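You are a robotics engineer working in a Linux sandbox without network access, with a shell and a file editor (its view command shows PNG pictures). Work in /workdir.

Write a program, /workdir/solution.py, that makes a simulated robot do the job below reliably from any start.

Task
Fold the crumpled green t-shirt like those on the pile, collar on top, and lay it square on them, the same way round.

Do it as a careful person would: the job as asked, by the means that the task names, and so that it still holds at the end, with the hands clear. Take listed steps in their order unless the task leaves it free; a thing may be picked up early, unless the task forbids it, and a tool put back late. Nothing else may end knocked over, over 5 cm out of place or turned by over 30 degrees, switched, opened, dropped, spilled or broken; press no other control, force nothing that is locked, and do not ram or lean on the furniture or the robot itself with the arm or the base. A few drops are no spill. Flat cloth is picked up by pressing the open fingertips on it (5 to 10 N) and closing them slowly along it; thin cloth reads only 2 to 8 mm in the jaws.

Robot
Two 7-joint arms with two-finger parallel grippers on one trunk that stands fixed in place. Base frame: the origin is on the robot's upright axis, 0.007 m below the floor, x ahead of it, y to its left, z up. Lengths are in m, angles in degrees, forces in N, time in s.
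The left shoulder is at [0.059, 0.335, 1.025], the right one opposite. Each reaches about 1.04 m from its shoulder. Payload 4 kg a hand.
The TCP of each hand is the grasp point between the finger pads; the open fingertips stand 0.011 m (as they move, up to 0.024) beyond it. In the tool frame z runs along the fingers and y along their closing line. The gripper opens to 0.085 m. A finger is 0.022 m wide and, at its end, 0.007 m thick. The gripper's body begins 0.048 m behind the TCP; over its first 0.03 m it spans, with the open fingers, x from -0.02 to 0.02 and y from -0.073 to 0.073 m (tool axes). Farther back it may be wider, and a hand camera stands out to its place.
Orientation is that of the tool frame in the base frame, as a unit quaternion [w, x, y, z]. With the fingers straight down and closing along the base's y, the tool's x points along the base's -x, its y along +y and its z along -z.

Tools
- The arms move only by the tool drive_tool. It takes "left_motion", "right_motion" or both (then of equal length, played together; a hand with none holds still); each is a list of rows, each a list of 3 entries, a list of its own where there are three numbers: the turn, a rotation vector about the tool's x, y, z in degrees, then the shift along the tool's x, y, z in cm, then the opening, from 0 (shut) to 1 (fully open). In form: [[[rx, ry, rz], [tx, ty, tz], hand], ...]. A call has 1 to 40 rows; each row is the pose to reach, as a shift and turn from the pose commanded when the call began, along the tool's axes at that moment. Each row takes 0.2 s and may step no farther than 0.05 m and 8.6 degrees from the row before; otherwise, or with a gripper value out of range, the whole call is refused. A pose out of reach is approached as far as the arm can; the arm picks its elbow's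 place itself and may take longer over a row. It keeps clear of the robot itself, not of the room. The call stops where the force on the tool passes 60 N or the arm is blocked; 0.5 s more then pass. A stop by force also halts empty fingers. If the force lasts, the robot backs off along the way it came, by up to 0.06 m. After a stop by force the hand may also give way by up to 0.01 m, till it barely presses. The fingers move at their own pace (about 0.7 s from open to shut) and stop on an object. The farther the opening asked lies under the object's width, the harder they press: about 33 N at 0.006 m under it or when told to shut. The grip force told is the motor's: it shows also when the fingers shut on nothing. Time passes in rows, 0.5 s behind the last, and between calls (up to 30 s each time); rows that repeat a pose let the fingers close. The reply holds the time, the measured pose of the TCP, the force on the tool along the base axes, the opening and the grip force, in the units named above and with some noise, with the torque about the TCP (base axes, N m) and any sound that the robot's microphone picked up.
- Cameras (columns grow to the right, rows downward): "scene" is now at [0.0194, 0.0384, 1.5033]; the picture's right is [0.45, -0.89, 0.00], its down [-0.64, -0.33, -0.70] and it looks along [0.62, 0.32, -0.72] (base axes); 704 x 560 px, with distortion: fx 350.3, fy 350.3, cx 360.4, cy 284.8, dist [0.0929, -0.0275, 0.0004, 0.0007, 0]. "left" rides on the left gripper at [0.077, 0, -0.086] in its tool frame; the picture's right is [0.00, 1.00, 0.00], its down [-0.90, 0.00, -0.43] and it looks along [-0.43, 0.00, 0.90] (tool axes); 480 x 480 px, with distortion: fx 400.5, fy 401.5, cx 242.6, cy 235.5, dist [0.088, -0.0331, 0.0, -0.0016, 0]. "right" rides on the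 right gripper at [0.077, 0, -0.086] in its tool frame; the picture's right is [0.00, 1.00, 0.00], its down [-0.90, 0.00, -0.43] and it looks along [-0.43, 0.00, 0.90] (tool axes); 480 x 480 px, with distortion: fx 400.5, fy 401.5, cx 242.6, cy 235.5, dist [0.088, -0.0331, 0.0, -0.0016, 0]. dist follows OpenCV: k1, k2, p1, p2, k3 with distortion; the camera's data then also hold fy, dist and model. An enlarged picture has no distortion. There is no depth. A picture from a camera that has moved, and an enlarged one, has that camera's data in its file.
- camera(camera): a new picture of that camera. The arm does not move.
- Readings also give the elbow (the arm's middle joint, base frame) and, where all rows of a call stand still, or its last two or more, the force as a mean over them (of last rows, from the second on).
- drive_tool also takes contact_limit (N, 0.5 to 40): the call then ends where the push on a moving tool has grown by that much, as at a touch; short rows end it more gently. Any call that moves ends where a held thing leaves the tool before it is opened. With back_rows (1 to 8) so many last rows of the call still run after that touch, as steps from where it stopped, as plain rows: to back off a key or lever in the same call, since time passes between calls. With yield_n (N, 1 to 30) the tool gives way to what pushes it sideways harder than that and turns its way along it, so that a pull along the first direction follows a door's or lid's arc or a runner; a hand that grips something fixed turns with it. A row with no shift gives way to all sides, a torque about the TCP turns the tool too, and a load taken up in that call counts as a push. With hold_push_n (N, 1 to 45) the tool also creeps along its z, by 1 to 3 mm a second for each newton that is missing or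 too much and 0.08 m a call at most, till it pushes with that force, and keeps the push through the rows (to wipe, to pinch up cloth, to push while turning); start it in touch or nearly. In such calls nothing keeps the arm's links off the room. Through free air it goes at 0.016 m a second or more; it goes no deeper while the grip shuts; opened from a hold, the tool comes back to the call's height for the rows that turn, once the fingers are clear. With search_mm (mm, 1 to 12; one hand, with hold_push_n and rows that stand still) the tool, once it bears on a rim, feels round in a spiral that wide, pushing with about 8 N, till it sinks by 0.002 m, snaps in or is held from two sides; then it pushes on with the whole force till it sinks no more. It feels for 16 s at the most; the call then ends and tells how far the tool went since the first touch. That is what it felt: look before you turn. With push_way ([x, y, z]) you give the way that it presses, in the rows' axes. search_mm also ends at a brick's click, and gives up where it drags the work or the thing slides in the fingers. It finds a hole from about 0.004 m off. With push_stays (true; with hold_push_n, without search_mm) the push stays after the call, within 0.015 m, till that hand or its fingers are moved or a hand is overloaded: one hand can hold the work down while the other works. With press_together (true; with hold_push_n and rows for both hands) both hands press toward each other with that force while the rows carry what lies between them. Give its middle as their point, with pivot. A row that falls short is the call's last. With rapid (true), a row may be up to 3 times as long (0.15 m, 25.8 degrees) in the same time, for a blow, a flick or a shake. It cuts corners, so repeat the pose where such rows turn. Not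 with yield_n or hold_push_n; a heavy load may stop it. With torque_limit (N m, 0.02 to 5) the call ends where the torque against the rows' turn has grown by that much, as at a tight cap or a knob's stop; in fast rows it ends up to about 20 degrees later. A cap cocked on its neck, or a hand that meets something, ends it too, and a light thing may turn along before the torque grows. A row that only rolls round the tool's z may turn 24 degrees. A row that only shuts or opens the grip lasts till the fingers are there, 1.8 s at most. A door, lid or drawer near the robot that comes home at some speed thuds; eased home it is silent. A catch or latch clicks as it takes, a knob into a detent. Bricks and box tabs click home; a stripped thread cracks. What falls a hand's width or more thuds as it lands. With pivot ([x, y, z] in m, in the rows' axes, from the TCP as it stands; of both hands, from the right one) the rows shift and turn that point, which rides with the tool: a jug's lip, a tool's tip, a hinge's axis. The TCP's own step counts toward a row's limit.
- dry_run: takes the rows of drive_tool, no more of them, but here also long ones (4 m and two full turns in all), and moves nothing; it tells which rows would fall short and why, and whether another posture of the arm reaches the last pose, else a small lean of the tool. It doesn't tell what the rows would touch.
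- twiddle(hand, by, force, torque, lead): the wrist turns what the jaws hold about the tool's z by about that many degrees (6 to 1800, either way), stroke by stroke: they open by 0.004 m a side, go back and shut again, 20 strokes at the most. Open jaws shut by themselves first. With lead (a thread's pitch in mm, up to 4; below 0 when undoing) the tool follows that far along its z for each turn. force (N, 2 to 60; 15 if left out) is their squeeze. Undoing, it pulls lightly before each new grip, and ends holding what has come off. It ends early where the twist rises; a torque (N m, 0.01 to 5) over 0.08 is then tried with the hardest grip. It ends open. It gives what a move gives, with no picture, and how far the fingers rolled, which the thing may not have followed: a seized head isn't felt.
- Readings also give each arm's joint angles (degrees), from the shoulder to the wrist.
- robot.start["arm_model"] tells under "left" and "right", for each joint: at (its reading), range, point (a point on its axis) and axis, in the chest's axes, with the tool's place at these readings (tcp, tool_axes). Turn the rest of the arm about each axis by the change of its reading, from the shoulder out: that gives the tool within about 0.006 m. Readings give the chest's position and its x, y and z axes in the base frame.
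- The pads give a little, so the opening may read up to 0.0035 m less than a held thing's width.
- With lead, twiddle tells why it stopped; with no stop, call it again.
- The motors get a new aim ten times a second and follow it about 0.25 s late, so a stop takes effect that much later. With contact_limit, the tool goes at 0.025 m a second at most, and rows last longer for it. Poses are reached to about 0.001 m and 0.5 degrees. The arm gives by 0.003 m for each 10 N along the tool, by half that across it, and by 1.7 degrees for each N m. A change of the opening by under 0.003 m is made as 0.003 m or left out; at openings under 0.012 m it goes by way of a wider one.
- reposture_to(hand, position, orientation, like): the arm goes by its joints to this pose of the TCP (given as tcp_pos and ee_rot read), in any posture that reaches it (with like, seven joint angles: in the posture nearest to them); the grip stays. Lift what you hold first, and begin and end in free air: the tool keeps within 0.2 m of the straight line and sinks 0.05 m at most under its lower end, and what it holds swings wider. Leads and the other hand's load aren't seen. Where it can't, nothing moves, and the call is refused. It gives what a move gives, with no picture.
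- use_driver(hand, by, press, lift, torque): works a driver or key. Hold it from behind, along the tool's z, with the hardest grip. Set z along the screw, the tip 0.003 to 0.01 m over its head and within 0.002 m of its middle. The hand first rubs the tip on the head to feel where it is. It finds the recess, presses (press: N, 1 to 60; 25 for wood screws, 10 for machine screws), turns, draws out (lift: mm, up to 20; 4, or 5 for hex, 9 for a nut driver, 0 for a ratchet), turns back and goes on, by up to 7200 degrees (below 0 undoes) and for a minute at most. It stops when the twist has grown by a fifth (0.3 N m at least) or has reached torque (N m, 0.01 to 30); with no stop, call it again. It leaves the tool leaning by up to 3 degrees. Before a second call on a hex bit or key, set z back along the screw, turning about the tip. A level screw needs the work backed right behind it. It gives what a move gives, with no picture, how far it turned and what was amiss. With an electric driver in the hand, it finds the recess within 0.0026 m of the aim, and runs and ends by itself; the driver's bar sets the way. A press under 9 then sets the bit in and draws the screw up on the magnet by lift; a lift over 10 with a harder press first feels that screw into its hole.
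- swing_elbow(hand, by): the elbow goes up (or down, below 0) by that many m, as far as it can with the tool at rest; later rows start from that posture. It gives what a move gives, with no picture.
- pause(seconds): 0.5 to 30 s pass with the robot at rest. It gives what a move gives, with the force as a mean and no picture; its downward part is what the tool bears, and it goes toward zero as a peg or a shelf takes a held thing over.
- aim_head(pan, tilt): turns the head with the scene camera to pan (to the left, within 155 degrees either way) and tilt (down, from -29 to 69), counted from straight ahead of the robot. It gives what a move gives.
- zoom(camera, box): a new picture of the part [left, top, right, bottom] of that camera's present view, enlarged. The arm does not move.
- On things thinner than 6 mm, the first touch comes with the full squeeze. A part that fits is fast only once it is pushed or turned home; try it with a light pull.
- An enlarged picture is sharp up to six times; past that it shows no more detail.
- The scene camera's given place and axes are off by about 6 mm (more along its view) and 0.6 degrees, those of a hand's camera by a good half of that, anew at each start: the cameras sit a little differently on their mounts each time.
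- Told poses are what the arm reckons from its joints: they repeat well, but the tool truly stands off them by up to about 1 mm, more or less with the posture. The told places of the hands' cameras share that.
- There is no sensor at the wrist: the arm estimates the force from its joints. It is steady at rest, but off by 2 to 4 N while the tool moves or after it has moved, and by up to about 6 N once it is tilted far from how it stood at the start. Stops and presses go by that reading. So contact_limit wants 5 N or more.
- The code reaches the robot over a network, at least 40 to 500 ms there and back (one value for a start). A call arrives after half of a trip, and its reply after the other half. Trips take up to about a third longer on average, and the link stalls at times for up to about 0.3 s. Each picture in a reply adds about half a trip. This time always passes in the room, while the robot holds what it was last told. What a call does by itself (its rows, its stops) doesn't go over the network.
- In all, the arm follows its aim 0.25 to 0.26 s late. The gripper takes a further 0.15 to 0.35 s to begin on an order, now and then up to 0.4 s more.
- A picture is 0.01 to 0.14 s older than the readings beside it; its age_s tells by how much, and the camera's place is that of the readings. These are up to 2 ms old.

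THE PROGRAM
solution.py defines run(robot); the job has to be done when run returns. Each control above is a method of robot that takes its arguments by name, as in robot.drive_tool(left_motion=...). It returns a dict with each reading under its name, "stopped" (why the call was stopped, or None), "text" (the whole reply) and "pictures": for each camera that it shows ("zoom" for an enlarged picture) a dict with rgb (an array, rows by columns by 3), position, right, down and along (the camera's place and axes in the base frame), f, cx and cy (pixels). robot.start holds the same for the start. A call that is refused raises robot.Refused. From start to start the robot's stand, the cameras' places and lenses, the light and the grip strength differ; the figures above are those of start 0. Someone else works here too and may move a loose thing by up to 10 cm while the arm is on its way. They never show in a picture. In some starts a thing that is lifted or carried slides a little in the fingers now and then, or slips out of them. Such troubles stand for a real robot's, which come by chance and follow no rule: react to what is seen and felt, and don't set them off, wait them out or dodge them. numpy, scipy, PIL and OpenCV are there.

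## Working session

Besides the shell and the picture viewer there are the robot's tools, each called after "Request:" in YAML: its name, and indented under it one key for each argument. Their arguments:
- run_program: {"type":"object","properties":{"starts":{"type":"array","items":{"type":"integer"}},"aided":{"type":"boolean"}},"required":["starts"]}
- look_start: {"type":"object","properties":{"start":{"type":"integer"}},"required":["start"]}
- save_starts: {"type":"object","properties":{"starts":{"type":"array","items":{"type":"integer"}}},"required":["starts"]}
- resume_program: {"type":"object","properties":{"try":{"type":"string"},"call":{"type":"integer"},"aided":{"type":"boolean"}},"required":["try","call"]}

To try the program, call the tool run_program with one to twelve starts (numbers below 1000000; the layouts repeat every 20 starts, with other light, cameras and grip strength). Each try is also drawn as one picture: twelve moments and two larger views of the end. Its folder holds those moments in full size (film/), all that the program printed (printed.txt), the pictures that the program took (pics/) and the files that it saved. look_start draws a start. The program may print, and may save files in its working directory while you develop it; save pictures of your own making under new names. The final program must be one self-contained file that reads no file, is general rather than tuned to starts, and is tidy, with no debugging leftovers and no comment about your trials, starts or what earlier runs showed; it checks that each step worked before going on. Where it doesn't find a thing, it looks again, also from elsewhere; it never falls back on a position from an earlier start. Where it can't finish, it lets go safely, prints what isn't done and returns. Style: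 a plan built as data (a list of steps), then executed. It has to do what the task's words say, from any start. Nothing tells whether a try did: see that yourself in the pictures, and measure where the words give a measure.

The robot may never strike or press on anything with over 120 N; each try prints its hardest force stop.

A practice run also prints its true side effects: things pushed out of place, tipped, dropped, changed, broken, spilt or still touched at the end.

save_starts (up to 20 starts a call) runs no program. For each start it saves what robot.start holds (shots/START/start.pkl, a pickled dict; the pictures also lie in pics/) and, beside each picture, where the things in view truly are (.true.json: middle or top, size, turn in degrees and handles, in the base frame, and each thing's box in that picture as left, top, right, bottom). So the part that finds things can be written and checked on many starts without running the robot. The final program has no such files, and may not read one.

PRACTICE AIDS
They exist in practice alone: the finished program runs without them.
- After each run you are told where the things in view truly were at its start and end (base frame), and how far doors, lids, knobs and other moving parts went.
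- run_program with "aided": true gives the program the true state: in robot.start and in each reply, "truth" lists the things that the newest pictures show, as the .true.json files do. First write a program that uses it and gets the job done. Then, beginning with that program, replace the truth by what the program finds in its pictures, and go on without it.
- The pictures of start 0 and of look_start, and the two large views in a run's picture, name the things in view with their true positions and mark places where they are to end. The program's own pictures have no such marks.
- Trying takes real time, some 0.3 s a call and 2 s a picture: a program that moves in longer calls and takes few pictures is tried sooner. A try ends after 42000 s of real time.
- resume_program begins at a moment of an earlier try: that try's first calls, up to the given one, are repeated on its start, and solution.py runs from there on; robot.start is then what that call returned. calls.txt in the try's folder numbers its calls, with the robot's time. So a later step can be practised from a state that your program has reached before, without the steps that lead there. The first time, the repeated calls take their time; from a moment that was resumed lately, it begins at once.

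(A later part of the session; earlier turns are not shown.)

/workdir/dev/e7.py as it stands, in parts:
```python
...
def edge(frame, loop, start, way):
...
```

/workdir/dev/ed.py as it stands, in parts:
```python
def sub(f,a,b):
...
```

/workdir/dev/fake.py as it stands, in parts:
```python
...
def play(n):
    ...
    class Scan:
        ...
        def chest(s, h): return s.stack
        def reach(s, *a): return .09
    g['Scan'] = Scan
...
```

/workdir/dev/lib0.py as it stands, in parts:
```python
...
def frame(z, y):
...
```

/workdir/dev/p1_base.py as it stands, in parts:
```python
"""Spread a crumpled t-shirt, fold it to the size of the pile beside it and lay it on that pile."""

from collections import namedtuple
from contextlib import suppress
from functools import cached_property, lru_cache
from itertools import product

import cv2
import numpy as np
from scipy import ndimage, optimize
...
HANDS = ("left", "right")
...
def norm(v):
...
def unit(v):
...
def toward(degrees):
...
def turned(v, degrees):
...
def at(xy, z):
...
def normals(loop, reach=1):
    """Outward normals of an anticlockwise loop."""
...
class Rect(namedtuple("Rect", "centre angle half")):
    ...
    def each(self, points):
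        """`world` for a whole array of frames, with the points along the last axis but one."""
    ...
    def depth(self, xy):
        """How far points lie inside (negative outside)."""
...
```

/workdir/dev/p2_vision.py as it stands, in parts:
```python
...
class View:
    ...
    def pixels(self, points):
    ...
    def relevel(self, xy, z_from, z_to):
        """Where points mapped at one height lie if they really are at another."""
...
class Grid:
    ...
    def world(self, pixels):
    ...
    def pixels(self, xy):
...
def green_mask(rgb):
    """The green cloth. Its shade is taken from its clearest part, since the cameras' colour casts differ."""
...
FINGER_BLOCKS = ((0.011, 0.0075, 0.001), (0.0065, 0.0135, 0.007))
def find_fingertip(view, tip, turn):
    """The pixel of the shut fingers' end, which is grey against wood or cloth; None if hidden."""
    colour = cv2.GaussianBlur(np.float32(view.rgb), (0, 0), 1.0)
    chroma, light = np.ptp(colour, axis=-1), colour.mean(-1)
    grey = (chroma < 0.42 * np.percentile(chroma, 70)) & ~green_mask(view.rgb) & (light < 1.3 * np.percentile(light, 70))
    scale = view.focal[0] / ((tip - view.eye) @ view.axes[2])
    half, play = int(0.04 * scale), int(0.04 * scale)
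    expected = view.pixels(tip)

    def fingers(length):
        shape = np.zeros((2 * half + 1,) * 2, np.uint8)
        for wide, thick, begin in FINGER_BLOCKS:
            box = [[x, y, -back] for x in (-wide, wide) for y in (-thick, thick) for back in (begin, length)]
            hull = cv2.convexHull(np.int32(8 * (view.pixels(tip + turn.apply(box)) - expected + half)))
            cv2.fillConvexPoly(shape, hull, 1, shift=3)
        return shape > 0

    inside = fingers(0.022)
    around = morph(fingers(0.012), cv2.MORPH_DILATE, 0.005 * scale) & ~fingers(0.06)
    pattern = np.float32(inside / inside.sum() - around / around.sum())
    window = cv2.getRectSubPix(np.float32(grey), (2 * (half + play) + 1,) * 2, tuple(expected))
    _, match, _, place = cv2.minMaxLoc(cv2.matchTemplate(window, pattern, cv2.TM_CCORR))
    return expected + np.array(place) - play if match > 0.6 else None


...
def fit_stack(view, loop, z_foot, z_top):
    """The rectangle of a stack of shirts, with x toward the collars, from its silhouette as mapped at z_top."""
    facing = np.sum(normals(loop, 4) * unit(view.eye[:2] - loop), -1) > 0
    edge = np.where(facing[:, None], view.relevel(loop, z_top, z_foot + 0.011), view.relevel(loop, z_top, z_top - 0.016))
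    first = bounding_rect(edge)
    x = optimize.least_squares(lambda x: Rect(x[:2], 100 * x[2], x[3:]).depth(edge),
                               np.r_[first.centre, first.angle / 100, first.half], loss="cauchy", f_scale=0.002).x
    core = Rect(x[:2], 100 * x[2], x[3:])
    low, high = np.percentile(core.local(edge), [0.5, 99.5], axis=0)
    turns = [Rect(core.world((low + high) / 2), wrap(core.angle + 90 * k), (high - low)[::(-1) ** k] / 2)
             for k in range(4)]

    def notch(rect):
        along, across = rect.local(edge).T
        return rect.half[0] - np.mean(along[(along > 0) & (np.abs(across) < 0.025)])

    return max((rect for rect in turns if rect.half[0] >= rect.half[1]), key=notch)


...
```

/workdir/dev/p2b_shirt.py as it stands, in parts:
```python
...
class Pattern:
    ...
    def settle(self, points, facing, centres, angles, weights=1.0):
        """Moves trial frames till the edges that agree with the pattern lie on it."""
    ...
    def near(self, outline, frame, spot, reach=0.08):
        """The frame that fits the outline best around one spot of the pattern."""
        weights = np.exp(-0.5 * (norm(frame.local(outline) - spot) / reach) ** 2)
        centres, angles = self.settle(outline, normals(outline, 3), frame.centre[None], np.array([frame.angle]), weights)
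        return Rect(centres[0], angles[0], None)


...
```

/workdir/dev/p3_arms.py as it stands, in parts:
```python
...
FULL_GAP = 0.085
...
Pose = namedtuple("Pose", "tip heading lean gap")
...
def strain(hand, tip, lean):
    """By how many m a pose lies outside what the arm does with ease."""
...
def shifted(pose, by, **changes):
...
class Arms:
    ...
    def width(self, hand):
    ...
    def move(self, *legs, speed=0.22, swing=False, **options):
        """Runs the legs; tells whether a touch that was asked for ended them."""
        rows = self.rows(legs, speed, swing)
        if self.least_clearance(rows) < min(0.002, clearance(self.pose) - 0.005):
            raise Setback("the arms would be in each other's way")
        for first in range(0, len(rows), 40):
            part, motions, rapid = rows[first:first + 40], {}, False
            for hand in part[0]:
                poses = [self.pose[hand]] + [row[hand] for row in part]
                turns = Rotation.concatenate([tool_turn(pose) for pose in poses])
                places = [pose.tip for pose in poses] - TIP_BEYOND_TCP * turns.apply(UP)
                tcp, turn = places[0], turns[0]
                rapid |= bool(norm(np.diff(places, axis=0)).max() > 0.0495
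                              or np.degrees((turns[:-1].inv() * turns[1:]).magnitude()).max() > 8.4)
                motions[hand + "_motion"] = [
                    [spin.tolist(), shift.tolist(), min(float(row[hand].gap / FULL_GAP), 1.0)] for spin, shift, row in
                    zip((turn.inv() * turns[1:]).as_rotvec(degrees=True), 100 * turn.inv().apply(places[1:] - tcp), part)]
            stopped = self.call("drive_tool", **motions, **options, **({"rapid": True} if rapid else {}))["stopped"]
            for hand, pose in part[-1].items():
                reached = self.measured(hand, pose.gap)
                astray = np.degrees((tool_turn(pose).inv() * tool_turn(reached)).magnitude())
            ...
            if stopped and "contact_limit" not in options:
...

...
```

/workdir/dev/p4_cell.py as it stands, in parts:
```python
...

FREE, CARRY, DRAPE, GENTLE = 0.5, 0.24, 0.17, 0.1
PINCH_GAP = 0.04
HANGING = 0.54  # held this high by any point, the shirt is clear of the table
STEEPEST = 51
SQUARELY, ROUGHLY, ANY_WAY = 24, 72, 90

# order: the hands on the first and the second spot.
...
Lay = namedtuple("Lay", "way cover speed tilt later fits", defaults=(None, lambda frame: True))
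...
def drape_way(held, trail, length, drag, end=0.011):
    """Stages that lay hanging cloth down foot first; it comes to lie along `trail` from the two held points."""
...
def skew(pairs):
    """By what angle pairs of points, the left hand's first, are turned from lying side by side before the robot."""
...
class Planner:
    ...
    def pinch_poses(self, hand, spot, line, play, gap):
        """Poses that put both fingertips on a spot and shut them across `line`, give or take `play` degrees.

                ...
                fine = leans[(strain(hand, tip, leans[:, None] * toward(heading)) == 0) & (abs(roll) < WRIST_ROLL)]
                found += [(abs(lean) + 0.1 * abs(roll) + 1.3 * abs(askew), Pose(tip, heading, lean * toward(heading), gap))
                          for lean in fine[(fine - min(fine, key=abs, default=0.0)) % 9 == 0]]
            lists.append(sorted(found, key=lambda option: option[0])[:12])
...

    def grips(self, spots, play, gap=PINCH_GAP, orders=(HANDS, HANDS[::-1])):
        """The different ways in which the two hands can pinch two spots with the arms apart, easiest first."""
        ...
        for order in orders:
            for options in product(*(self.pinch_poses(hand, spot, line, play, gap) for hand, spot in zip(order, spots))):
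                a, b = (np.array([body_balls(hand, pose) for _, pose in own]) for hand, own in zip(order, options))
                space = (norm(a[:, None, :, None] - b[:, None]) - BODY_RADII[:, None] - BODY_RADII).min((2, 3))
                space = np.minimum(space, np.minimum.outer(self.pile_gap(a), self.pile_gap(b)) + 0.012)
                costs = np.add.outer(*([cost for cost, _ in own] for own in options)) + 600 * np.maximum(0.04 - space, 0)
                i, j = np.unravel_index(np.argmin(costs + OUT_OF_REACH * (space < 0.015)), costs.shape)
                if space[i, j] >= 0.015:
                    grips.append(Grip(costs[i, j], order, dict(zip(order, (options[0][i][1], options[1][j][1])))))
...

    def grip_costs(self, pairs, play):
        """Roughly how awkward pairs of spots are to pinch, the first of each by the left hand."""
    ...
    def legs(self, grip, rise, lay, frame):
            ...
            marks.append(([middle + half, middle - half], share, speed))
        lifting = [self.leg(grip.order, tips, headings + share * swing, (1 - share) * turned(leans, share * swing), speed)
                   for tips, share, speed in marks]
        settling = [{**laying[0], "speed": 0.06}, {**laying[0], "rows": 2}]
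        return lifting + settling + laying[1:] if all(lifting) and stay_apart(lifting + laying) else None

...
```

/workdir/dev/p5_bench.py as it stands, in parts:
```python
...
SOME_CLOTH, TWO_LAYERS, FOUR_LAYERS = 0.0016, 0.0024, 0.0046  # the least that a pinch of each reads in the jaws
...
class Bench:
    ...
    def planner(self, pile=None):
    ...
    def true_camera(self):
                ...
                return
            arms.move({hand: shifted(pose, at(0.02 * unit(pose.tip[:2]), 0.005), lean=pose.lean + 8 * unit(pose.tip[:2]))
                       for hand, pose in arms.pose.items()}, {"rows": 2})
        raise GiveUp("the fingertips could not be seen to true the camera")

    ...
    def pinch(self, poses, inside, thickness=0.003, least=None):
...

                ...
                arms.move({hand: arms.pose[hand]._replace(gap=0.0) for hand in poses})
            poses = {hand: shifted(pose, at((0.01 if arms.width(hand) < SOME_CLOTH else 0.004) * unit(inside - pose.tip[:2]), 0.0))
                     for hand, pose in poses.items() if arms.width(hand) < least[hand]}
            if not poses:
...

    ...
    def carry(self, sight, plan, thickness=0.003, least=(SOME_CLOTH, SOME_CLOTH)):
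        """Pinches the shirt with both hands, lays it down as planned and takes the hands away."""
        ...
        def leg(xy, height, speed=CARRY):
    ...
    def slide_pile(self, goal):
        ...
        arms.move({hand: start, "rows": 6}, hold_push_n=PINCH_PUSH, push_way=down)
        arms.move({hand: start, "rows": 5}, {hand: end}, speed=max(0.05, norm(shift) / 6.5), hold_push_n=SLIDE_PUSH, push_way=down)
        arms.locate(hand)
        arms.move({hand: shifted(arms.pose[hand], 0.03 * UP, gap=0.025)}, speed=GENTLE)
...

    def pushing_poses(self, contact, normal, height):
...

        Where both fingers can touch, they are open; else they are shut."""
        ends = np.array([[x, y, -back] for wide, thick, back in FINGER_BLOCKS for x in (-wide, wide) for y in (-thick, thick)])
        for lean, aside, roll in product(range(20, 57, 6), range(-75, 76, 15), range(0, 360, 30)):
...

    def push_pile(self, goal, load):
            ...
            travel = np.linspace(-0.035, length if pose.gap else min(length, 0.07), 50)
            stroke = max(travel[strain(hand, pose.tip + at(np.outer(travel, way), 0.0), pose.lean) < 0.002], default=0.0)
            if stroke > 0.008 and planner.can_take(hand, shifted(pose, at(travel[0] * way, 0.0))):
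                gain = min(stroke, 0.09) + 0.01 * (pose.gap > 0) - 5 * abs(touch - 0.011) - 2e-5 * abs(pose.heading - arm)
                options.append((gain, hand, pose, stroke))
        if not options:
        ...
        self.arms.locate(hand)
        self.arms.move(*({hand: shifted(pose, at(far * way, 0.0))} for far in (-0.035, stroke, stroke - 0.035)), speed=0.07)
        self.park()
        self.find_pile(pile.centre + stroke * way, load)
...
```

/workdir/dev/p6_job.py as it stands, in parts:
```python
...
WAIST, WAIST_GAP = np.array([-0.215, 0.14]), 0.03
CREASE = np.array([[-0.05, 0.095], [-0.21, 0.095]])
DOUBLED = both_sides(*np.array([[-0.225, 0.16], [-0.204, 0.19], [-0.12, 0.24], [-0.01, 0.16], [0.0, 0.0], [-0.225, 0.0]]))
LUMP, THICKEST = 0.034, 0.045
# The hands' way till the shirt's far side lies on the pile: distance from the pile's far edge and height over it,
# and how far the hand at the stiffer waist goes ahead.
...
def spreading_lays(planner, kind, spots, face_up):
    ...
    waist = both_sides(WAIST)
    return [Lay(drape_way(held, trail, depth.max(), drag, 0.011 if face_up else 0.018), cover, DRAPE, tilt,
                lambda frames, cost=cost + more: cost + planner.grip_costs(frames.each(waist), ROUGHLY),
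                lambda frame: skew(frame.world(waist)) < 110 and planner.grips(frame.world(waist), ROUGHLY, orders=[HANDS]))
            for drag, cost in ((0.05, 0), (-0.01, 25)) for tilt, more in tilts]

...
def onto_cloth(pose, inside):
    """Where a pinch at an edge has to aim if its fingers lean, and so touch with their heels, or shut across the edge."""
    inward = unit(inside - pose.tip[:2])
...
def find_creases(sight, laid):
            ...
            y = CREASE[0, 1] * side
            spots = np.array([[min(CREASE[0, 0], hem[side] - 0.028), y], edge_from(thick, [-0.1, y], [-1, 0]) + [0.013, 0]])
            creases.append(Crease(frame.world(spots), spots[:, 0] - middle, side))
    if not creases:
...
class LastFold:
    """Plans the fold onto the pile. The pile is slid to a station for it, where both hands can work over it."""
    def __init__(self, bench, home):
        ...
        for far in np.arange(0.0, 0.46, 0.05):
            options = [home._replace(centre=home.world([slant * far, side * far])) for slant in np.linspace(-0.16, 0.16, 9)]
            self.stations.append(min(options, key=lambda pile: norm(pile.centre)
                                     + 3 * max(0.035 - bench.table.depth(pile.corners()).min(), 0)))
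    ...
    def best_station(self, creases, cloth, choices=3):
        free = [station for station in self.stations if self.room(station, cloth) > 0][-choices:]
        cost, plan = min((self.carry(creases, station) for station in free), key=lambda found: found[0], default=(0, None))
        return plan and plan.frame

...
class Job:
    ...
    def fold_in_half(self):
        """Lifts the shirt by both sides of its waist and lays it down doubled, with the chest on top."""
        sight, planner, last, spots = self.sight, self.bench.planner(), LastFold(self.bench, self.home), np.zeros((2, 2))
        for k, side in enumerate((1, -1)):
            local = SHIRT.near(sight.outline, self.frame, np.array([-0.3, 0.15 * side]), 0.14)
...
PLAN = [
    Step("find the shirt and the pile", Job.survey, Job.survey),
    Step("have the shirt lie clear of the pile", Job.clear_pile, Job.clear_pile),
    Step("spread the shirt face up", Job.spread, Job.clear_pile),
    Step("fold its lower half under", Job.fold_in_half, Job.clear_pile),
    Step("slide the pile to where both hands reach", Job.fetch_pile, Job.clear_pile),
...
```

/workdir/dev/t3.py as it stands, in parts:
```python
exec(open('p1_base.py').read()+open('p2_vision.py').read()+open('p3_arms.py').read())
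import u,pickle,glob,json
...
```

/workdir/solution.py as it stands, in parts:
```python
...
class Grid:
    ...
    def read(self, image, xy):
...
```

```bash
cd /workdir/dev; cat > /tmp/e.py <<'EOF'
from ed import *
sub('p2_vision.py', '''    grey = (chroma < 0.42 * np.percentile(chroma, 70)) & ~green_mask(view.rgb) & (light < 1.3 * np.percentile(light, 70))
''', '''    grey = (chroma < 0.42 * np.percentile(chroma, 70)) & (light < 1.3 * np.percentile(light, 70))
    grey &= ~green_mask(view.rgb)
''')
sub('p2_vision.py', '''    edge = np.where(facing[:, None], view.relevel(loop, z_top, z_foot + 0.011), view.relevel(loop, z_top, z_top - 0.016))
''', '''    edge = view.relevel(loop, z_top, np.where(facing, z_foot + 0.011, z_top - 0.016))
''')
sub('p2_vision.py', '''            hull = cv2.convexHull(np.int32(8 * (view.pixels(tip + turn.apply(box)) - expected + half)))
            cv2.fillConvexPoly(shape, hull, 1, shift=3)''', '''            corners = np.int32(8 * (view.pixels(tip + turn.apply(box)) - expected + half))
            cv2.fillConvexPoly(shape, cv2.convexHull(corners), 1, shift=3)''')
sub('p2b_shirt.py', '''        centres, angles = self.settle(outline, normals(outline, 3), frame.centre[None], np.array([frame.angle]), weights)
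''', '''        centres, angles = self.settle(outline, normals(outline, 3), frame.centre[None], np.array([frame.angle]),
                                      weights)
''')
sub('p3_arms.py', '''                motions[hand + "_motion"] = [
                    [spin.tolist(), shift.tolist(), min(float(row[hand].gap / FULL_GAP), 1.0)] for spin, shift, row in
                    zip((turn.inv() * turns[1:]).as_rotvec(degrees=True), 100 * turn.inv().apply(places[1:] - tcp), part)]
''', '''                spins = (turn.inv() * turns[1:]).as_rotvec(degrees=True).tolist()
                shifts = (100 * turn.inv().apply(places[1:] - tcp)).tolist()
                motions[hand + "_motion"] = [[spin, shift, min(float(row[hand].gap / FULL_GAP), 1.0)]
                                             for spin, shift, row in zip(spins, shifts, part)]
''')
sub('p4_cell.py', '''                found += [(abs(lean) + 0.1 * abs(roll) + 1.3 * abs(askew), Pose(tip, heading, lean * toward(heading), gap))
''', '''                cost = 0.1 * abs(roll) + 1.3 * abs(askew)
                found += [(cost + abs(lean), Pose(tip, heading, lean * toward(heading), gap))
''')
sub('p4_cell.py', '''            for options in product(*(self.pinch_poses(hand, spot, line, play, gap) for hand, spot in zip(order, spots))):
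''', '''            stances = [self.pinch_poses(hand, spot, line, play, gap) for hand, spot in zip(order, spots)]
            for options in product(*stances):
''')
sub('p4_cell.py', '''for own in options)) + 600 * np.maximum(0.04 - space, 0)
''', '''for own in options))
                costs += 600 * np.maximum(0.04 - space, 0)
''')
sub('p4_cell.py', '''        lifting = [self.leg(grip.order, tips, headings + share * swing, (1 - share) * turned(leans, share * swing), speed)
                   for tips, share, speed in marks]
''', '''        lifting = [self.leg(grip.order, tips, headings + share * swing, (1 - share) * turned(leans, share * swing),
                            speed) for tips, share, speed in marks]
''')
sub('p5_bench.py', '''            arms.move({hand: shifted(pose, at(0.02 * unit(pose.tip[:2]), 0.005), lean=pose.lean + 8 * unit(pose.tip[:2]))
''', '''            out = {hand: unit(pose.tip[:2]) for hand, pose in arms.pose.items()}
            arms.move({hand: shifted(pose, at(0.02 * out[hand], 0.005), lean=pose.lean + 8 * out[hand])
''')
sub('p5_bench.py', '''            poses = {hand: shifted(pose, at((0.01 if arms.width(hand) < SOME_CLOTH else 0.004) * unit(inside - pose.tip[:2]), 0.0))
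''', '''            steps = {hand: 0.01 if arms.width(hand) < SOME_CLOTH else 0.004 for hand in poses}
            poses = {hand: shifted(pose, at(steps[hand] * unit(inside - pose.tip[:2]), 0.0))
''')
sub('p5_bench.py', '''speed=max(0.05, norm(shift) / 6.5), hold_push_n''', '''speed=max(0.05, norm(shift) / 6.5),
                  hold_push_n''')
sub('p5_bench.py', '''in FINGER_BLOCKS for x in (-wide, wide) for y in (-thick, thick)])''', '''in FINGER_BLOCKS
                         for x in (-wide, wide) for y in (-thick, thick)])''')
sub('p5_bench.py', '''            stroke = max(travel[strain(hand, pose.tip + at(np.outer(travel, way), 0.0), pose.lean) < 0.002], default=0.0)
''', '''            in_reach = strain(hand, pose.tip + at(np.outer(travel, way), 0.0), pose.lean) < 0.002
            stroke = max(travel[in_reach], default=0.0)
''')
sub('p5_bench.py', '''                gain = min(stroke, 0.09) + 0.01 * (pose.gap > 0) - 5 * abs(touch - 0.011) - 2e-5 * abs(pose.heading - arm)
''', '''                gain = (min(stroke, 0.09) + 0.01 * (pose.gap > 0)
                        - 5 * abs(touch - 0.011) - 2e-5 * abs(pose.heading - arm))
''')
sub('p5_bench.py', '''        self.arms.move(*({hand: shifted(pose, at(far * way, 0.0))} for far in (-0.035, stroke, stroke - 0.035)), speed=0.07)
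''', '''        legs = [{hand: shifted(pose, at(far * way, 0.0))} for far in (-0.035, stroke, stroke - 0.035)]
        self.arms.move(*legs, speed=0.07)
''')
sub('p6_job.py', '''[-0.12, 0.24], [-0.01, 0.16], [0.0, 0.0], [-0.225, 0.0]]))''', '''[-0.12, 0.24], [-0.01, 0.16], [0, 0], [-0.225, 0]]))''')
sub('p6_job.py', '''    return [Lay(drape_way(held, trail, depth.max(), drag, 0.011 if face_up else 0.018), cover, DRAPE, tilt,
                lambda frames, cost=cost + more: cost + planner.grip_costs(frames.each(waist), ROUGHLY),
                lambda frame: skew(frame.world(waist)) < 110 and planner.grips(frame.world(waist), ROUGHLY, orders=[HANDS]))
''', '''
    def fits(frame):
        return skew(frame.world(waist)) < 110 and bool(planner.grips(frame.world(waist), ROUGHLY, orders=[HANDS]))

    return [Lay(drape_way(held, trail, depth.max(), drag, 0.011 if face_up else 0.018), cover, DRAPE, tilt,
                lambda frames, cost=cost + more: cost + planner.grip_costs(frames.each(waist), ROUGHLY), fits)
''')
sub('p6_job.py', '''"""Where a pinch at an edge has to aim if its fingers lean, and so touch with their heels, or shut across the edge."""''',
 '''"""Where a pinch at an edge aims if its fingers lean, and so touch with their heels, or shut across the edge."""''')
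sub('p6_job.py', '''            spots = np.array([[min(CREASE[0, 0], hem[side] - 0.028), y], edge_from''', '''            spots = np.array([[min(CREASE[0, 0], hem[side] - 0.028), y],
                              edge_from''')
sub('p6_job.py', '''side * far])) for slant in''', '''side * far]))
                       for slant in''')
sub('p6_job.py', '''        cost, plan = min((self.carry(creases, station) for station in free), key=lambda found: found[0], default=(0, None))
''', '''        options = [self.carry(creases, station) for station in free]
        _, plan = min(options, key=lambda option: option[0], default=(0, None))
''')
sub('p6_job.py', '''        sight, planner, last, spots = self.sight, self.bench.planner(), LastFold(self.bench, self.home), np.zeros((2, 2))
''', '''        sight, planner, last = self.sight, self.bench.planner(), LastFold(self.bench, self.home)
        spots = np.zeros((2, 2))
''')
sub('p4_cell.py', '''FREE, CARRY, DRAPE, GENTLE = 0.5, 0.24, 0.17, 0.1
''', '''FREE, CARRY, DRAPE, GENTLE = 0.5, 0.24, 0.17, 0.1  # speeds in m/s
''')
sub('p4_cell.py', '''STEEPEST = 51
SQUARELY, ROUGHLY, ANY_WAY = 24, 72, 90
''', '''STEEPEST = 51  # the greatest lean at which the fingers still pinch flat cloth
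SQUARELY, ROUGHLY, ANY_WAY = 24, 72, 90  # by how many degrees a pinch may be turned from the line between the hands
''')
sub('p6_job.py', '''CREASE = np.array([[-0.05, 0.095], [-0.21, 0.095]])
''', '''CREASE = np.array([[-0.05, 0.095], [-0.21, 0.095]])
# The outline of the shirt with its lower half folded under.
''')
sub('p6_job.py', '''LUMP, THICKEST = 0.034, 0.045
''', '''LUMP, THICKEST = 0.034, 0.045  # heights of the folded shirt from which it is pressed down, and folded anew
''')
sub('p1_base.py', '''"""Spread a crumpled t-shirt, fold it to the size of the pile beside it and lay it on that pile."""
''', '''"""Spread a crumpled t-shirt, fold it to the size of the pile beside it and lay it on that pile.

The shirt is shaken out by its corners and laid flat, face up. Lifted at the waist, its lower half falls under; lifted
along one side crease, it is folded in three as it goes down on the pile. For that the pile is slid to where both hands
can work over it, and it is pushed back afterwards. PLAN, at the end of the file, lists the steps.

Lengths are in m and angles in degrees, in the robot's base frame unless a frame is named.
"""
''')
EOF
PYTHONPATH=. python /tmp/e.py
cat > final.sh <<'EOF'
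cd /workdir/dev; cat p[0-9]*.py | grep -v '# dbg' > ../solution.py
EOF
sed -i 's/        def reach(s, \*a): return .09/        def collar(s, h): return s.stack.centre\n        def extent(s, f): return np.full((2, 4), .09)/' fake.py
echo 'LAST_RESTART = 1000.0' > v1.py; sh b.sh v1.py; FS="0 3" sh ft.sh 0 1 15 | cut -c1-260; sh final.sh; awk 'length>120' ../solution.py; wc ../solution.py; python -m pyflakes ../solution.py; python -m pycodestyle --max-line-length=120 ../solution.py | head; grep -n "LOG\|DUMP\|SHOW\|TRUTH\|truth\|AIR(\|FINAL\|CAP(\|open(" ../solution.py
```

```text
Stopped, since the shirt does not lie flat on the pile. Not  Stopped, since the shirt does not lie flat on the pile. Not  Stopped, since the shirt does not lie flat on the pile. Not  
0: #0 c106 sk0 g0 T0 t0 @-48 | <top #0 c118 sk-24 g18 T40 t1 @-72 | #0 c217 sk48 g25 T25 t3 @0 | @2 | LF c92 g34 sw1 T25 s1 -0.224] SB push 0 lean short 0.152 push 0 lean short 0.034 
1: #0 c44 sk0 g0 T0 t0 @2 | <top #0 c57 sk0 g3 T40 t0 @2 | #0 c150 sk-32 g15 T25 t2 @-30 | @2 | LF c120 g69 sw31 T25 s-1 0.076] SB push 0 lean short 0.451 
15: #0 c147 sk0 g0 T0 t0 @-4 | <top #0 c318 sk0 g42 T0 t0 @-4 | #8 c406 sk-8 g162 T25 t4 @-12 | @2 | LF c152 g72 sw14 T25 s-1 -0.124] SB push 0 lean short 0.253 push 0 lean short 0.183 push 0 lean short 0.113 push 0 lean short 0.043 
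Stopped, since the shirt does not lie flat on the pile. Not  Stopped, since the shirt does not lie flat on the pile. Not  Stopped, since the shirt does not lie flat on the pile. Not  
0: #0 c106 sk0 g0 T0 t0 @-48 | <top t1 <side #3 c387 sk-24 g21 T0 t0 @2 | <top t0 #0 c300 sk48 g118 T25 t4 @0 | @2 | LF c99 g32 sw1 T25 s1 -0.273] SB push 0 lean short 0.101 
1: #0 c44 sk0 g0 T0 t0 @2 | <top #51 c331 sk-80 g3 T0 t2 @102 | #2 c245 sk-40 g85 T25 t3 @142 | @2 | LF c128 g67 sw-141 T25 s1 0.026] SB push 0 lean short 0.401 
15: #0 c147 sk0 g0 T0 t0 @-4 | <top t1 <side t0 #0 c147 sk0 g0 T0 t0 @-4 | <top #0 c318 sk0 g42 T0 t0 @-4 | #8 c406 sk-8 g162 T25 t4 @-12 | @2 | LF c152 g72 sw14 T25 s-1 -0.124] SB push 0 lean short 0.253 push 0 lean short 0.183 push 0 lean short 0.113 push 0 
  1948  12183 102283 ../solution.py
python3.13: No module named pyflakes
python3.13: No module named pycodestyle
```

```bash
cd /workdir; python - <<'EOF'
import ast, re, builtins, collections
s = open('solution.py').read(); t = ast.parse(s)
names = collections.Counter(re.findall(r'[A-Za-z_]\w*', s))
defs = [n.name for n in ast.walk(t) if isinstance(n, (ast.FunctionDef, ast.ClassDef))] + [n.id for n in ast.walk(t) if isinstance(n, ast.Name) and isinstance(n.ctx, ast.Store)]
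print('unused', sorted({d for d in defs if names[d] < 2}))
known = set(defs) | set(dir(builtins)) | {a.arg for n in ast.walk(t) if isinstance(n, ast.arguments) for a in n.args + n.kwonlyargs + [x for x in (n.vararg, n.kwarg) if x]} | {a.asname or a.name for n in ast.walk(t) if isinstance(n, (ast.Import, ast.ImportFrom)) for a in n.names} | {n.name for n in ast.walk(t) if isinstance(n, ast.ExceptHandler)}
print('undefined', {n.id for n in ast.walk(t) if isinstance(n, ast.Name)} - known)
for f in ast.walk(t):
    if isinstance(f, ast.FunctionDef):
        st = {n.id for n in ast.walk(f) if isinstance(n, ast.Name) and isinstance(n.ctx, ast.Store)} | {a.arg for a in f.args.args}; ld = {n.id for n in ast.walk(f) if isinstance(n, ast.Name) and isinstance(n.ctx, ast.Load)}
        if st - ld - {'_', 'self'}: print(f.name, st - ld - {'_', 'self'})
print([s[:m.start()].count('\n') for m in re.finditer(r'\n{4,}', s)], [s[:m.start()].count('\n') for m in re.finditer(r'[^\n]\n{1,2}(def |class |# ---)', s)], len(re.findall(r' +\n', s)))
EOF
cp solution.py dev/old/final_a.py; md5sum solution.py
```

```text
unused []
undefined set()
[] [34, 627, 1629] 0
e0282b65c5e5a6e2a80899b3b6adf6f4  solution.py
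```

```bash
cd /workdir; sed -n '34,37p;622,632p;1628,1632p' solution.py
```

```text
# ---------------------------------------------------------------- plane geometry

def norm(v):
        return pose
    extra = np.arange(-60.0, 105.0, 0.5)
    leans = pose.lean + extra[:, None] * toward(azimuth(hand, pose.tip))
    return pose._replace(lean=leans[np.argmin(strain(hand, pose.tip, leans) + 3e-4 * np.abs(extra))])


@lru_cache(maxsize=None)
def least_leans(z, most):
    """By distance in cm and by the lean's angle to the arm's plane in 5 degree steps: the least lean that reaches."""
    radii, leans = np.arange(0.0, 1.2, 0.01)[:, None], np.arange(0.0, most + 1, 3.0)
    tips = at(ARM_AXIS["left"] + radii[..., None, None] * toward(0.0), z)


# ---------------------------------------------------------------- the job

class Job:
```

Request:
run_program:
  starts: [6100,6101,6102,6103,6104,6105,6106,6107,6108,6109,6115,6119]

```text
start 6100: the program ran to its end; ended at 412 s after 156 calls; force stops 0; side effects: none; picture: runs/023_start6100/film.png
truly, at the start (base frame, m): green t-shirt middle [0.744, 0.079, 0.76], its own corners (two of the hem, then the upper outer ends) [[0.709, 0.09, 0.731], [0.716, 0.148, 0.732], [0.699, 0.11, 0.753], [0.778, 0.081, 0.732]], the middle of its top edge [0.775, 0.145, 0.733], 21% lying open
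truly, at the end (base frame, m): green t-shirt middle [0.733, -0.307, 0.782], its own corners (two of the hem, then the upper outer ends) [[0.839, -0.272, 0.775], [0.816, -0.305, 0.773], [0.75, -0.255, 0.772], [0.775, -0.351, 0.783]], the middle of its top edge [0.844, -0.299, 0.774], 28% lying open; pepper packet middle [0.15, -0.683, 0.786], turned 1.0 degrees; salt packet middle [0.144, -0.68, 0.782], turned 5.0 degrees; pepper packet middle [0.144, -0.688, 0.778], turned 5.0 degrees; salt packet middle [0.15, -0.687, 0.774], turned 4.0 degrees; packet caddy middle [0.146, -0.684, 0.78], turned 3.0 degrees; salt packet middle [0.143, -0.687, 0.766], turned -2.0 degrees
The shirt lies folded on the pile.

start 6101: the program ran to its end; ended at 280 s after 110 calls; force stops 0; side effects: none; picture: runs/023_start6101/film.png
truly, at the start (base frame, m): green t-shirt middle [0.694, -0.329, 0.763], its own corners (two of the hem, then the upper outer ends) [[0.66, -0.316, 0.735], [0.672, -0.258, 0.735], [0.651, -0.295, 0.756], [0.729, -0.33, 0.735]], the middle of its top edge [0.73, -0.267, 0.736], 21% lying open; folded green t-shirt middle [0.659, -0.701, 0.764], turned -91.0 degrees; folded green t-shirt middle [0.67, -0.709, 0.743], turned -94.0 degrees
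truly, at the end (base frame, m): green t-shirt middle [0.634, -0.709, 0.786], its own corners (two of the hem, then the upper outer ends) [[0.737, -0.712, 0.777], [0.677, -0.765, 0.789], [0.673, -0.669, 0.785], [0.624, -0.737, 0.776]], the middle of its top edge [0.748, -0.7, 0.782], 28% lying open
The shirt lies folded on the pile.

start 6102: the program ran to its end; ended at 653 s after 246 calls; force stops 0; side effects: none; picture: runs/023_start6102/film.png
truly, at the start (base frame, m): green t-shirt middle [0.687, -0.321, 0.764], its own corners (two of the hem, then the upper outer ends) [[0.653, -0.309, 0.735], [0.664, -0.251, 0.736], [0.644, -0.288, 0.757], [0.721, -0.322, 0.735]], the middle of its top edge [0.723, -0.259, 0.736], 21% lying open; folded green t-shirt middle [0.656, -0.694, 0.765], turned -91.0 degrees
truly, at the end (base frame, m): green t-shirt middle [0.634, -0.693, 0.787], its own corners (two of the hem, then the upper outer ends) [[0.73, -0.7, 0.777], [0.748, -0.743, 0.786], [0.647, -0.647, 0.793], [0.665, -0.738, 0.776]], the middle of its top edge [0.745, -0.696, 0.787], 27% lying open
Trying again, since the chest does not lie smooth on top.
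Trying again, since the shirt hangs over the pile's edge.
The shirt lies folded on the pile.

start 6103: the program ran to its end; ended at 282 s after 100 calls; force stops 0; side effects: none; picture: runs/023_start6103/film.png
truly, at the start (base frame, m): green t-shirt middle [0.729, -0.215, 0.765], its own corners (two of the hem, then the upper outer ends) [[0.693, -0.207, 0.737], [0.697, -0.149, 0.737], [0.682, -0.188, 0.759], [0.763, -0.212, 0.737]], the middle of its top edge [0.756, -0.149, 0.738], 21% lying open; folded green t-shirt middle [0.747, -0.589, 0.767], turned -83.0 degrees; folded green t-shirt middle [0.759, -0.595, 0.746], turned -86.0 degrees
truly, at the end (base frame, m): green t-shirt middle [0.736, -0.592, 0.788], its own corners (two of the hem, then the upper outer ends) [[0.826, -0.566, 0.779], [0.821, -0.6, 0.779], [0.734, -0.557, 0.786], [0.782, -0.621, 0.784]], the middle of its top edge [0.85, -0.593, 0.78], 29% lying open
The shirt lies folded on the pile.

start 6104: the program ran to its end; ended at 342 s after 115 calls; force stops 0; side effects: none; picture: runs/023_start6104/film.png
truly, at the start (base frame, m): green t-shirt middle [0.689, 0.334, 0.762], its own corners (two of the hem, then the upper outer ends) [[0.657, 0.316, 0.734], [0.62, 0.362, 0.734], [0.635, 0.323, 0.755], [0.712, 0.36, 0.734]], the middle of its top edge [0.664, 0.402, 0.735], 21% lying open
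truly, at the end (base frame, m): green t-shirt middle [0.941, 0.045, 0.787], its own corners (two of the hem, then the upper outer ends) [[0.985, 0.118, 0.783], [1.028, 0.107, 0.775], [0.924, 0.077, 0.775], [0.986, 0.042, 0.786]], the middle of its top edge [1.02, 0.118, 0.781], 27% lying open; juice bottle middle [0.022, 0.854, 0.78], turned -42.0 degrees
The shirt lies folded on the pile.

start 6105: the program ran to its end; ended at 336 s after 115 calls; force stops 0; side effects: none; picture: runs/023_start6105/film.png
truly, at the start (base frame, m): green t-shirt middle [0.711, -0.272, 0.776], its own corners (two of the hem, then the upper outer ends) [[0.676, -0.261, 0.748], [0.685, -0.203, 0.748], [0.667, -0.24, 0.769], [0.746, -0.272, 0.748]], the middle of its top edge [0.744, -0.208, 0.749], 21% lying open
truly, at the end (base frame, m): green t-shirt middle [0.67, -0.647, 0.8], its own corners (two of the hem, then the upper outer ends) [[0.745, -0.667, 0.789], [0.761, -0.706, 0.791], [0.673, -0.602, 0.798], [0.718, -0.686, 0.789]], the middle of its top edge [0.786, -0.666, 0.792], 28% lying open; egg rest middle [0.569, 0.64, 0.751], turned -90.0 degrees
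The shirt lies folded on the pile.

start 6106: the program ran to its end; ended at 695 s after 242 calls; force stops 0; side effects: none; picture: runs/023_start6106/film.png
truly, at the start (base frame, m): green t-shirt middle [0.694, 0.313, 0.777], its own corners (two of the hem, then the upper outer ends) [[0.662, 0.295, 0.749], [0.625, 0.341, 0.749], [0.641, 0.302, 0.77], [0.717, 0.339, 0.749]], the middle of its top edge [0.669, 0.381, 0.75], 21% lying open
truly, at the end (base frame, m): green t-shirt middle [0.955, 0.037, 0.801], its own corners (two of the hem, then the upper outer ends) [[0.993, 0.122, 0.79], [1.03, 0.098, 0.79], [0.96, 0.087, 0.79], [0.998, 0.025, 0.801]], the middle of its top edge [1.018, 0.126, 0.791], 28% lying open; juice bottle middle [0.023, 0.827, 0.795], turned -42.0 degrees
Trying again, since the arms would be in each other's way.
Trying again, since the arms would be in each other's way.
Trying again, since the arms would be in each other's way.
Trying again, since the arms would be in each other's way.
Trying again, since the arms would be in each other's way.
Trying again, since a move was stopped: stopped in row 22 (right hand): the held thing left the tool; the commanded pose is now the measured one.
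The shirt lies folded on the pile.

start 6107: the program ran to its end; ended at 290 s after 107 calls; force stops 0; side effects: none; picture: runs/023_start6107/film.png
truly, at the start (base frame, m): green t-shirt middle [0.692, -0.355, 0.761], its own corners (two of the hem, then the upper outer ends) [[0.658, -0.34, 0.733], [0.672, -0.283, 0.733], [0.651, -0.319, 0.755], [0.726, -0.357, 0.733]], the middle of its top edge [0.731, -0.294, 0.734], 21% lying open; folded green t-shirt middle [0.642, -0.725, 0.763], turned -94.0 degrees; folded green t-shirt middle [0.652, -0.734, 0.742], turned -96.0 degrees
truly, at the end (base frame, m): green t-shirt middle [0.625, -0.731, 0.785], its own corners (two of the hem, then the upper outer ends) [[0.726, -0.714, 0.775], [0.719, -0.764, 0.777], [0.645, -0.689, 0.786], [0.658, -0.781, 0.775]], the middle of its top edge [0.736, -0.742, 0.775], 28% lying open
The shirt lies folded on the pile.

start 6108: the program ran to its end; ended at 554 s after 208 calls; force stops 0; side effects: none; picture: runs/023_start6108/film.png
truly, at the start (base frame, m): green t-shirt middle [0.669, 0.342, 0.771], its own corners (two of the hem, then the upper outer ends) [[0.638, 0.322, 0.743], [0.599, 0.366, 0.743], [0.616, 0.328, 0.764], [0.69, 0.369, 0.743]], the middle of its top edge [0.64, 0.408, 0.744], 21% lying open
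truly, at the end (base frame, m): green t-shirt middle [0.929, 0.084, 0.795], its own corners (two of the hem, then the upper outer ends) [[0.981, 0.189, 0.784], [1.004, 0.15, 0.784], [0.909, 0.115, 0.789], [0.968, 0.071, 0.792]], the middle of its top edge [1.003, 0.16, 0.794], 28% lying open; juice bottle middle [-0.025, 0.825, 0.789], turned -39.0 degrees
Trying again, since the shirt hangs over the pile's edge.
The shirt lies folded on the pile.

start 6109: the program ran to its end; ended at 383 s after 131 calls; force stops 0; side effects: none; picture: runs/023_start6109/film.png
truly, at the start (base frame, m): green t-shirt middle [0.711, -0.235, 0.778], its own corners (two of the hem, then the upper outer ends) [[0.675, -0.226, 0.75], [0.68, -0.167, 0.75], [0.665, -0.206, 0.772], [0.745, -0.232, 0.75]], the middle of its top edge [0.74, -0.169, 0.751], 21% lying open; folded green t-shirt middle [0.722, -0.608, 0.78], turned -84.0 degrees; folded green t-shirt middle [0.733, -0.615, 0.759], turned -87.0 degrees
truly, at the end (base frame, m): green t-shirt middle [0.707, -0.614, 0.802], its own corners (two of the hem, then the upper outer ends) [[0.809, -0.596, 0.792], [0.789, -0.634, 0.794], [0.717, -0.568, 0.801], [0.749, -0.656, 0.793]], the middle of its top edge [0.817, -0.623, 0.794], 28% lying open; packet caddy middle [0.139, -1.018, 0.799], turned 4.0 degrees
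The shirt lies folded on the pile.

start 6115: the program ran to its end; ended at 372 s after 124 calls; force stops 0; side effects: none; picture: runs/023_start6115/film.png
truly, at the start (base frame, m): green t-shirt middle [0.688, 0.32, 0.779], its own corners (two of the hem, then the upper outer ends) [[0.656, 0.301, 0.751], [0.619, 0.346, 0.751], [0.635, 0.307, 0.773], [0.71, 0.346, 0.751]], the middle of its top edge [0.662, 0.387, 0.752], 21% lying open
truly, at the end (base frame, m): green t-shirt middle [0.952, 0.036, 0.803], its own corners (two of the hem, then the upper outer ends) [[0.988, 0.127, 0.793], [1.019, 0.092, 0.792], [0.948, 0.057, 0.792], [1.001, 0.046, 0.801]], the middle of its top edge [1.039, 0.119, 0.793], 29% lying open; juice bottle middle [0.01, 0.826, 0.798], turned -41.0 degrees
The shirt lies folded on the pile.

start 6119: the program ran to its end; ended at 825 s after 272 calls; force stops 0; side effects: none; picture: runs/023_start6119/film.png
truly, at the start (base frame, m): green t-shirt middle [0.759, 0.028, 0.777], its own corners (two of the hem, then the upper outer ends) [[0.723, 0.036, 0.749], [0.728, 0.095, 0.749], [0.712, 0.056, 0.771], [0.793, 0.03, 0.749]], the middle of its top edge [0.787, 0.094, 0.75], 21% lying open
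truly, at the end (base frame, m): green t-shirt middle [0.761, -0.359, 0.802], its own corners (two of the hem, then the upper outer ends) [[0.851, -0.341, 0.791], [0.859, -0.378, 0.79], [0.78, -0.327, 0.79], [0.798, -0.406, 0.802]], the middle of its top edge [0.872, -0.343, 0.791], 28% lying open; pepper packet middle [0.19, -0.754, 0.803], turned 3.0 degrees; salt packet middle [0.184, -0.751, 0.799], turned 7.0 degrees; pepper packet middle [0.184, -0.759, 0.795], turned 7.0 degrees; packet caddy middle [0.185, -0.755, 0.798], turned 4.0 degrees; salt packet middle [0.19, -0.758, 0.791], turned 6.0 degrees
Trying again, since the shirt does not come to lie flat.
The shirt lies folded on the pile.
```

```bash
cd /workdir; md5sum solution.py dev/old/final_a.py; wc -l solution.py; ls runs | grep '^023'; ls runs/023_start6100; ls runs/023_start6100/pics | tail -8; ls runs/023_start6100/film
```

```text
e0282b65c5e5a6e2a80899b3b6adf6f4  solution.py
e0282b65c5e5a6e2a80899b3b6adf6f4  dev/old/final_a.py
1948 solution.py
023_start6100
023_start6101
023_start6102
023_start6103
023_start6104
023_start6105
023_start6106
023_start6107
023_start6108
023_start6109
023_start6115
023_start6119
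calls.txt
film
film.png
pics
printed.txt
solution.py
179_right.json
179_right.png
181_zoom.json
181_zoom.png
186_zoom.json
186_zoom.png
190_zoom.json
190_zoom.png
00_0s.png
01_16s.png
02_41s.png
03_68s.png
04_91s.png
05_112s.png
06_156s.png
07_189s.png
08_230s.png
09_280s.png
10_350s.png
11_412s.png
```

```bash
cd /workdir; for d in runs/023_*; do echo "== $d"; cat $d/printed.txt | cut -c1-220; done
```

```text
== runs/023_start6100
The shirt lies folded on the pile.
== runs/023_start6101
The shirt lies folded on the pile.
== runs/023_start6102
Trying again, since the chest does not lie smooth on top.
Trying again, since the shirt hangs over the pile's edge.
The shirt lies folded on the pile.
== runs/023_start6103
The shirt lies folded on the pile.
== runs/023_start6104
The shirt lies folded on the pile.
== runs/023_start6105
The shirt lies folded on the pile.
== runs/023_start6106
Trying again, since the arms would be in each other's way.
Trying again, since the arms would be in each other's way.
Trying again, since the arms would be in each other's way.
Trying again, since the arms would be in each other's way.
Trying again, since the arms would be in each other's way.
Trying again, since a move was stopped: stopped in row 22 (right hand): the held thing left the tool; the commanded pose is now the measured one.
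The shirt lies folded on the pile.
== runs/023_start6107
The shirt lies folded on the pile.
== runs/023_start6108
Trying again, since the shirt hangs over the pile's edge.
The shirt lies folded on the pile.
== runs/023_start6109
The shirt lies folded on the pile.
== runs/023_start6115
The shirt lies folded on the pile.
== runs/023_start6119
Trying again, since the shirt does not come to lie flat.
The shirt lies folded on the pile.
```

```bash
cd /workdir; fs=""; for d in runs/023_*; do f=$(ls $d/pics/*_zoom.png | sort -V | tail -1); fs="$fs $f"; done; echo $fs; python dev/mont.py /tmp/m023.png 4 400 $fs; cat dev/mont.py
```

```text
runs/023_start6100/pics/190_zoom.png runs/023_start6101/pics/140_zoom.png runs/023_start6102/pics/291_zoom.png runs/023_start6103/pics/128_zoom.png runs/023_start6104/pics/147_zoom.png runs/023_start6105/pics/147_zoom.png runs/023_start6106/pics/287_zoom.png runs/023_start6107/pics/137_zoom.png runs/023_start6108/pics/248_zoom.png runs/023_start6109/pics/165_zoom.png runs/023_start6115/pics/157_zoom.png runs/023_start6119/pics/318_zoom.png
(2000, 1200)
import sys,re
from PIL import Image, ImageDraw
out,cols,h=sys.argv[1],int(sys.argv[2]),int(sys.argv[3])
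ims=[]
for f in sys.argv[4:]:
    i=Image.open(f).convert('RGB'); i=i.resize((int(i.width*h/i.height),h),Image.LANCZOS)
    s=re.findall(r'start(\d+)',f)
    ImageDraw.Draw(i).text((3,3),(s[-1]+' ' if s else '')+f.split('/')[-1][:-4],fill=(255,255,0)); ims.append(i)
if cols>100:
    rows=[[]]
    for i in ims:
        if rows[-1] and sum(j.width for j in rows[-1])+i.width>cols: rows.append([])
        rows[-1].append(i)
else: rows=[ims[i:i+cols] for i in range(0,len(ims),cols)]
W=max(sum(i.width for i in r) for r in rows)
o=Image.new('RGB',(W,h*len(rows)))
for k,r in enumerate(rows):
    x=0
    for i in r: o.paste(i,(x,k*h)); x+=i.width
o.save(out); print(o.size)
```

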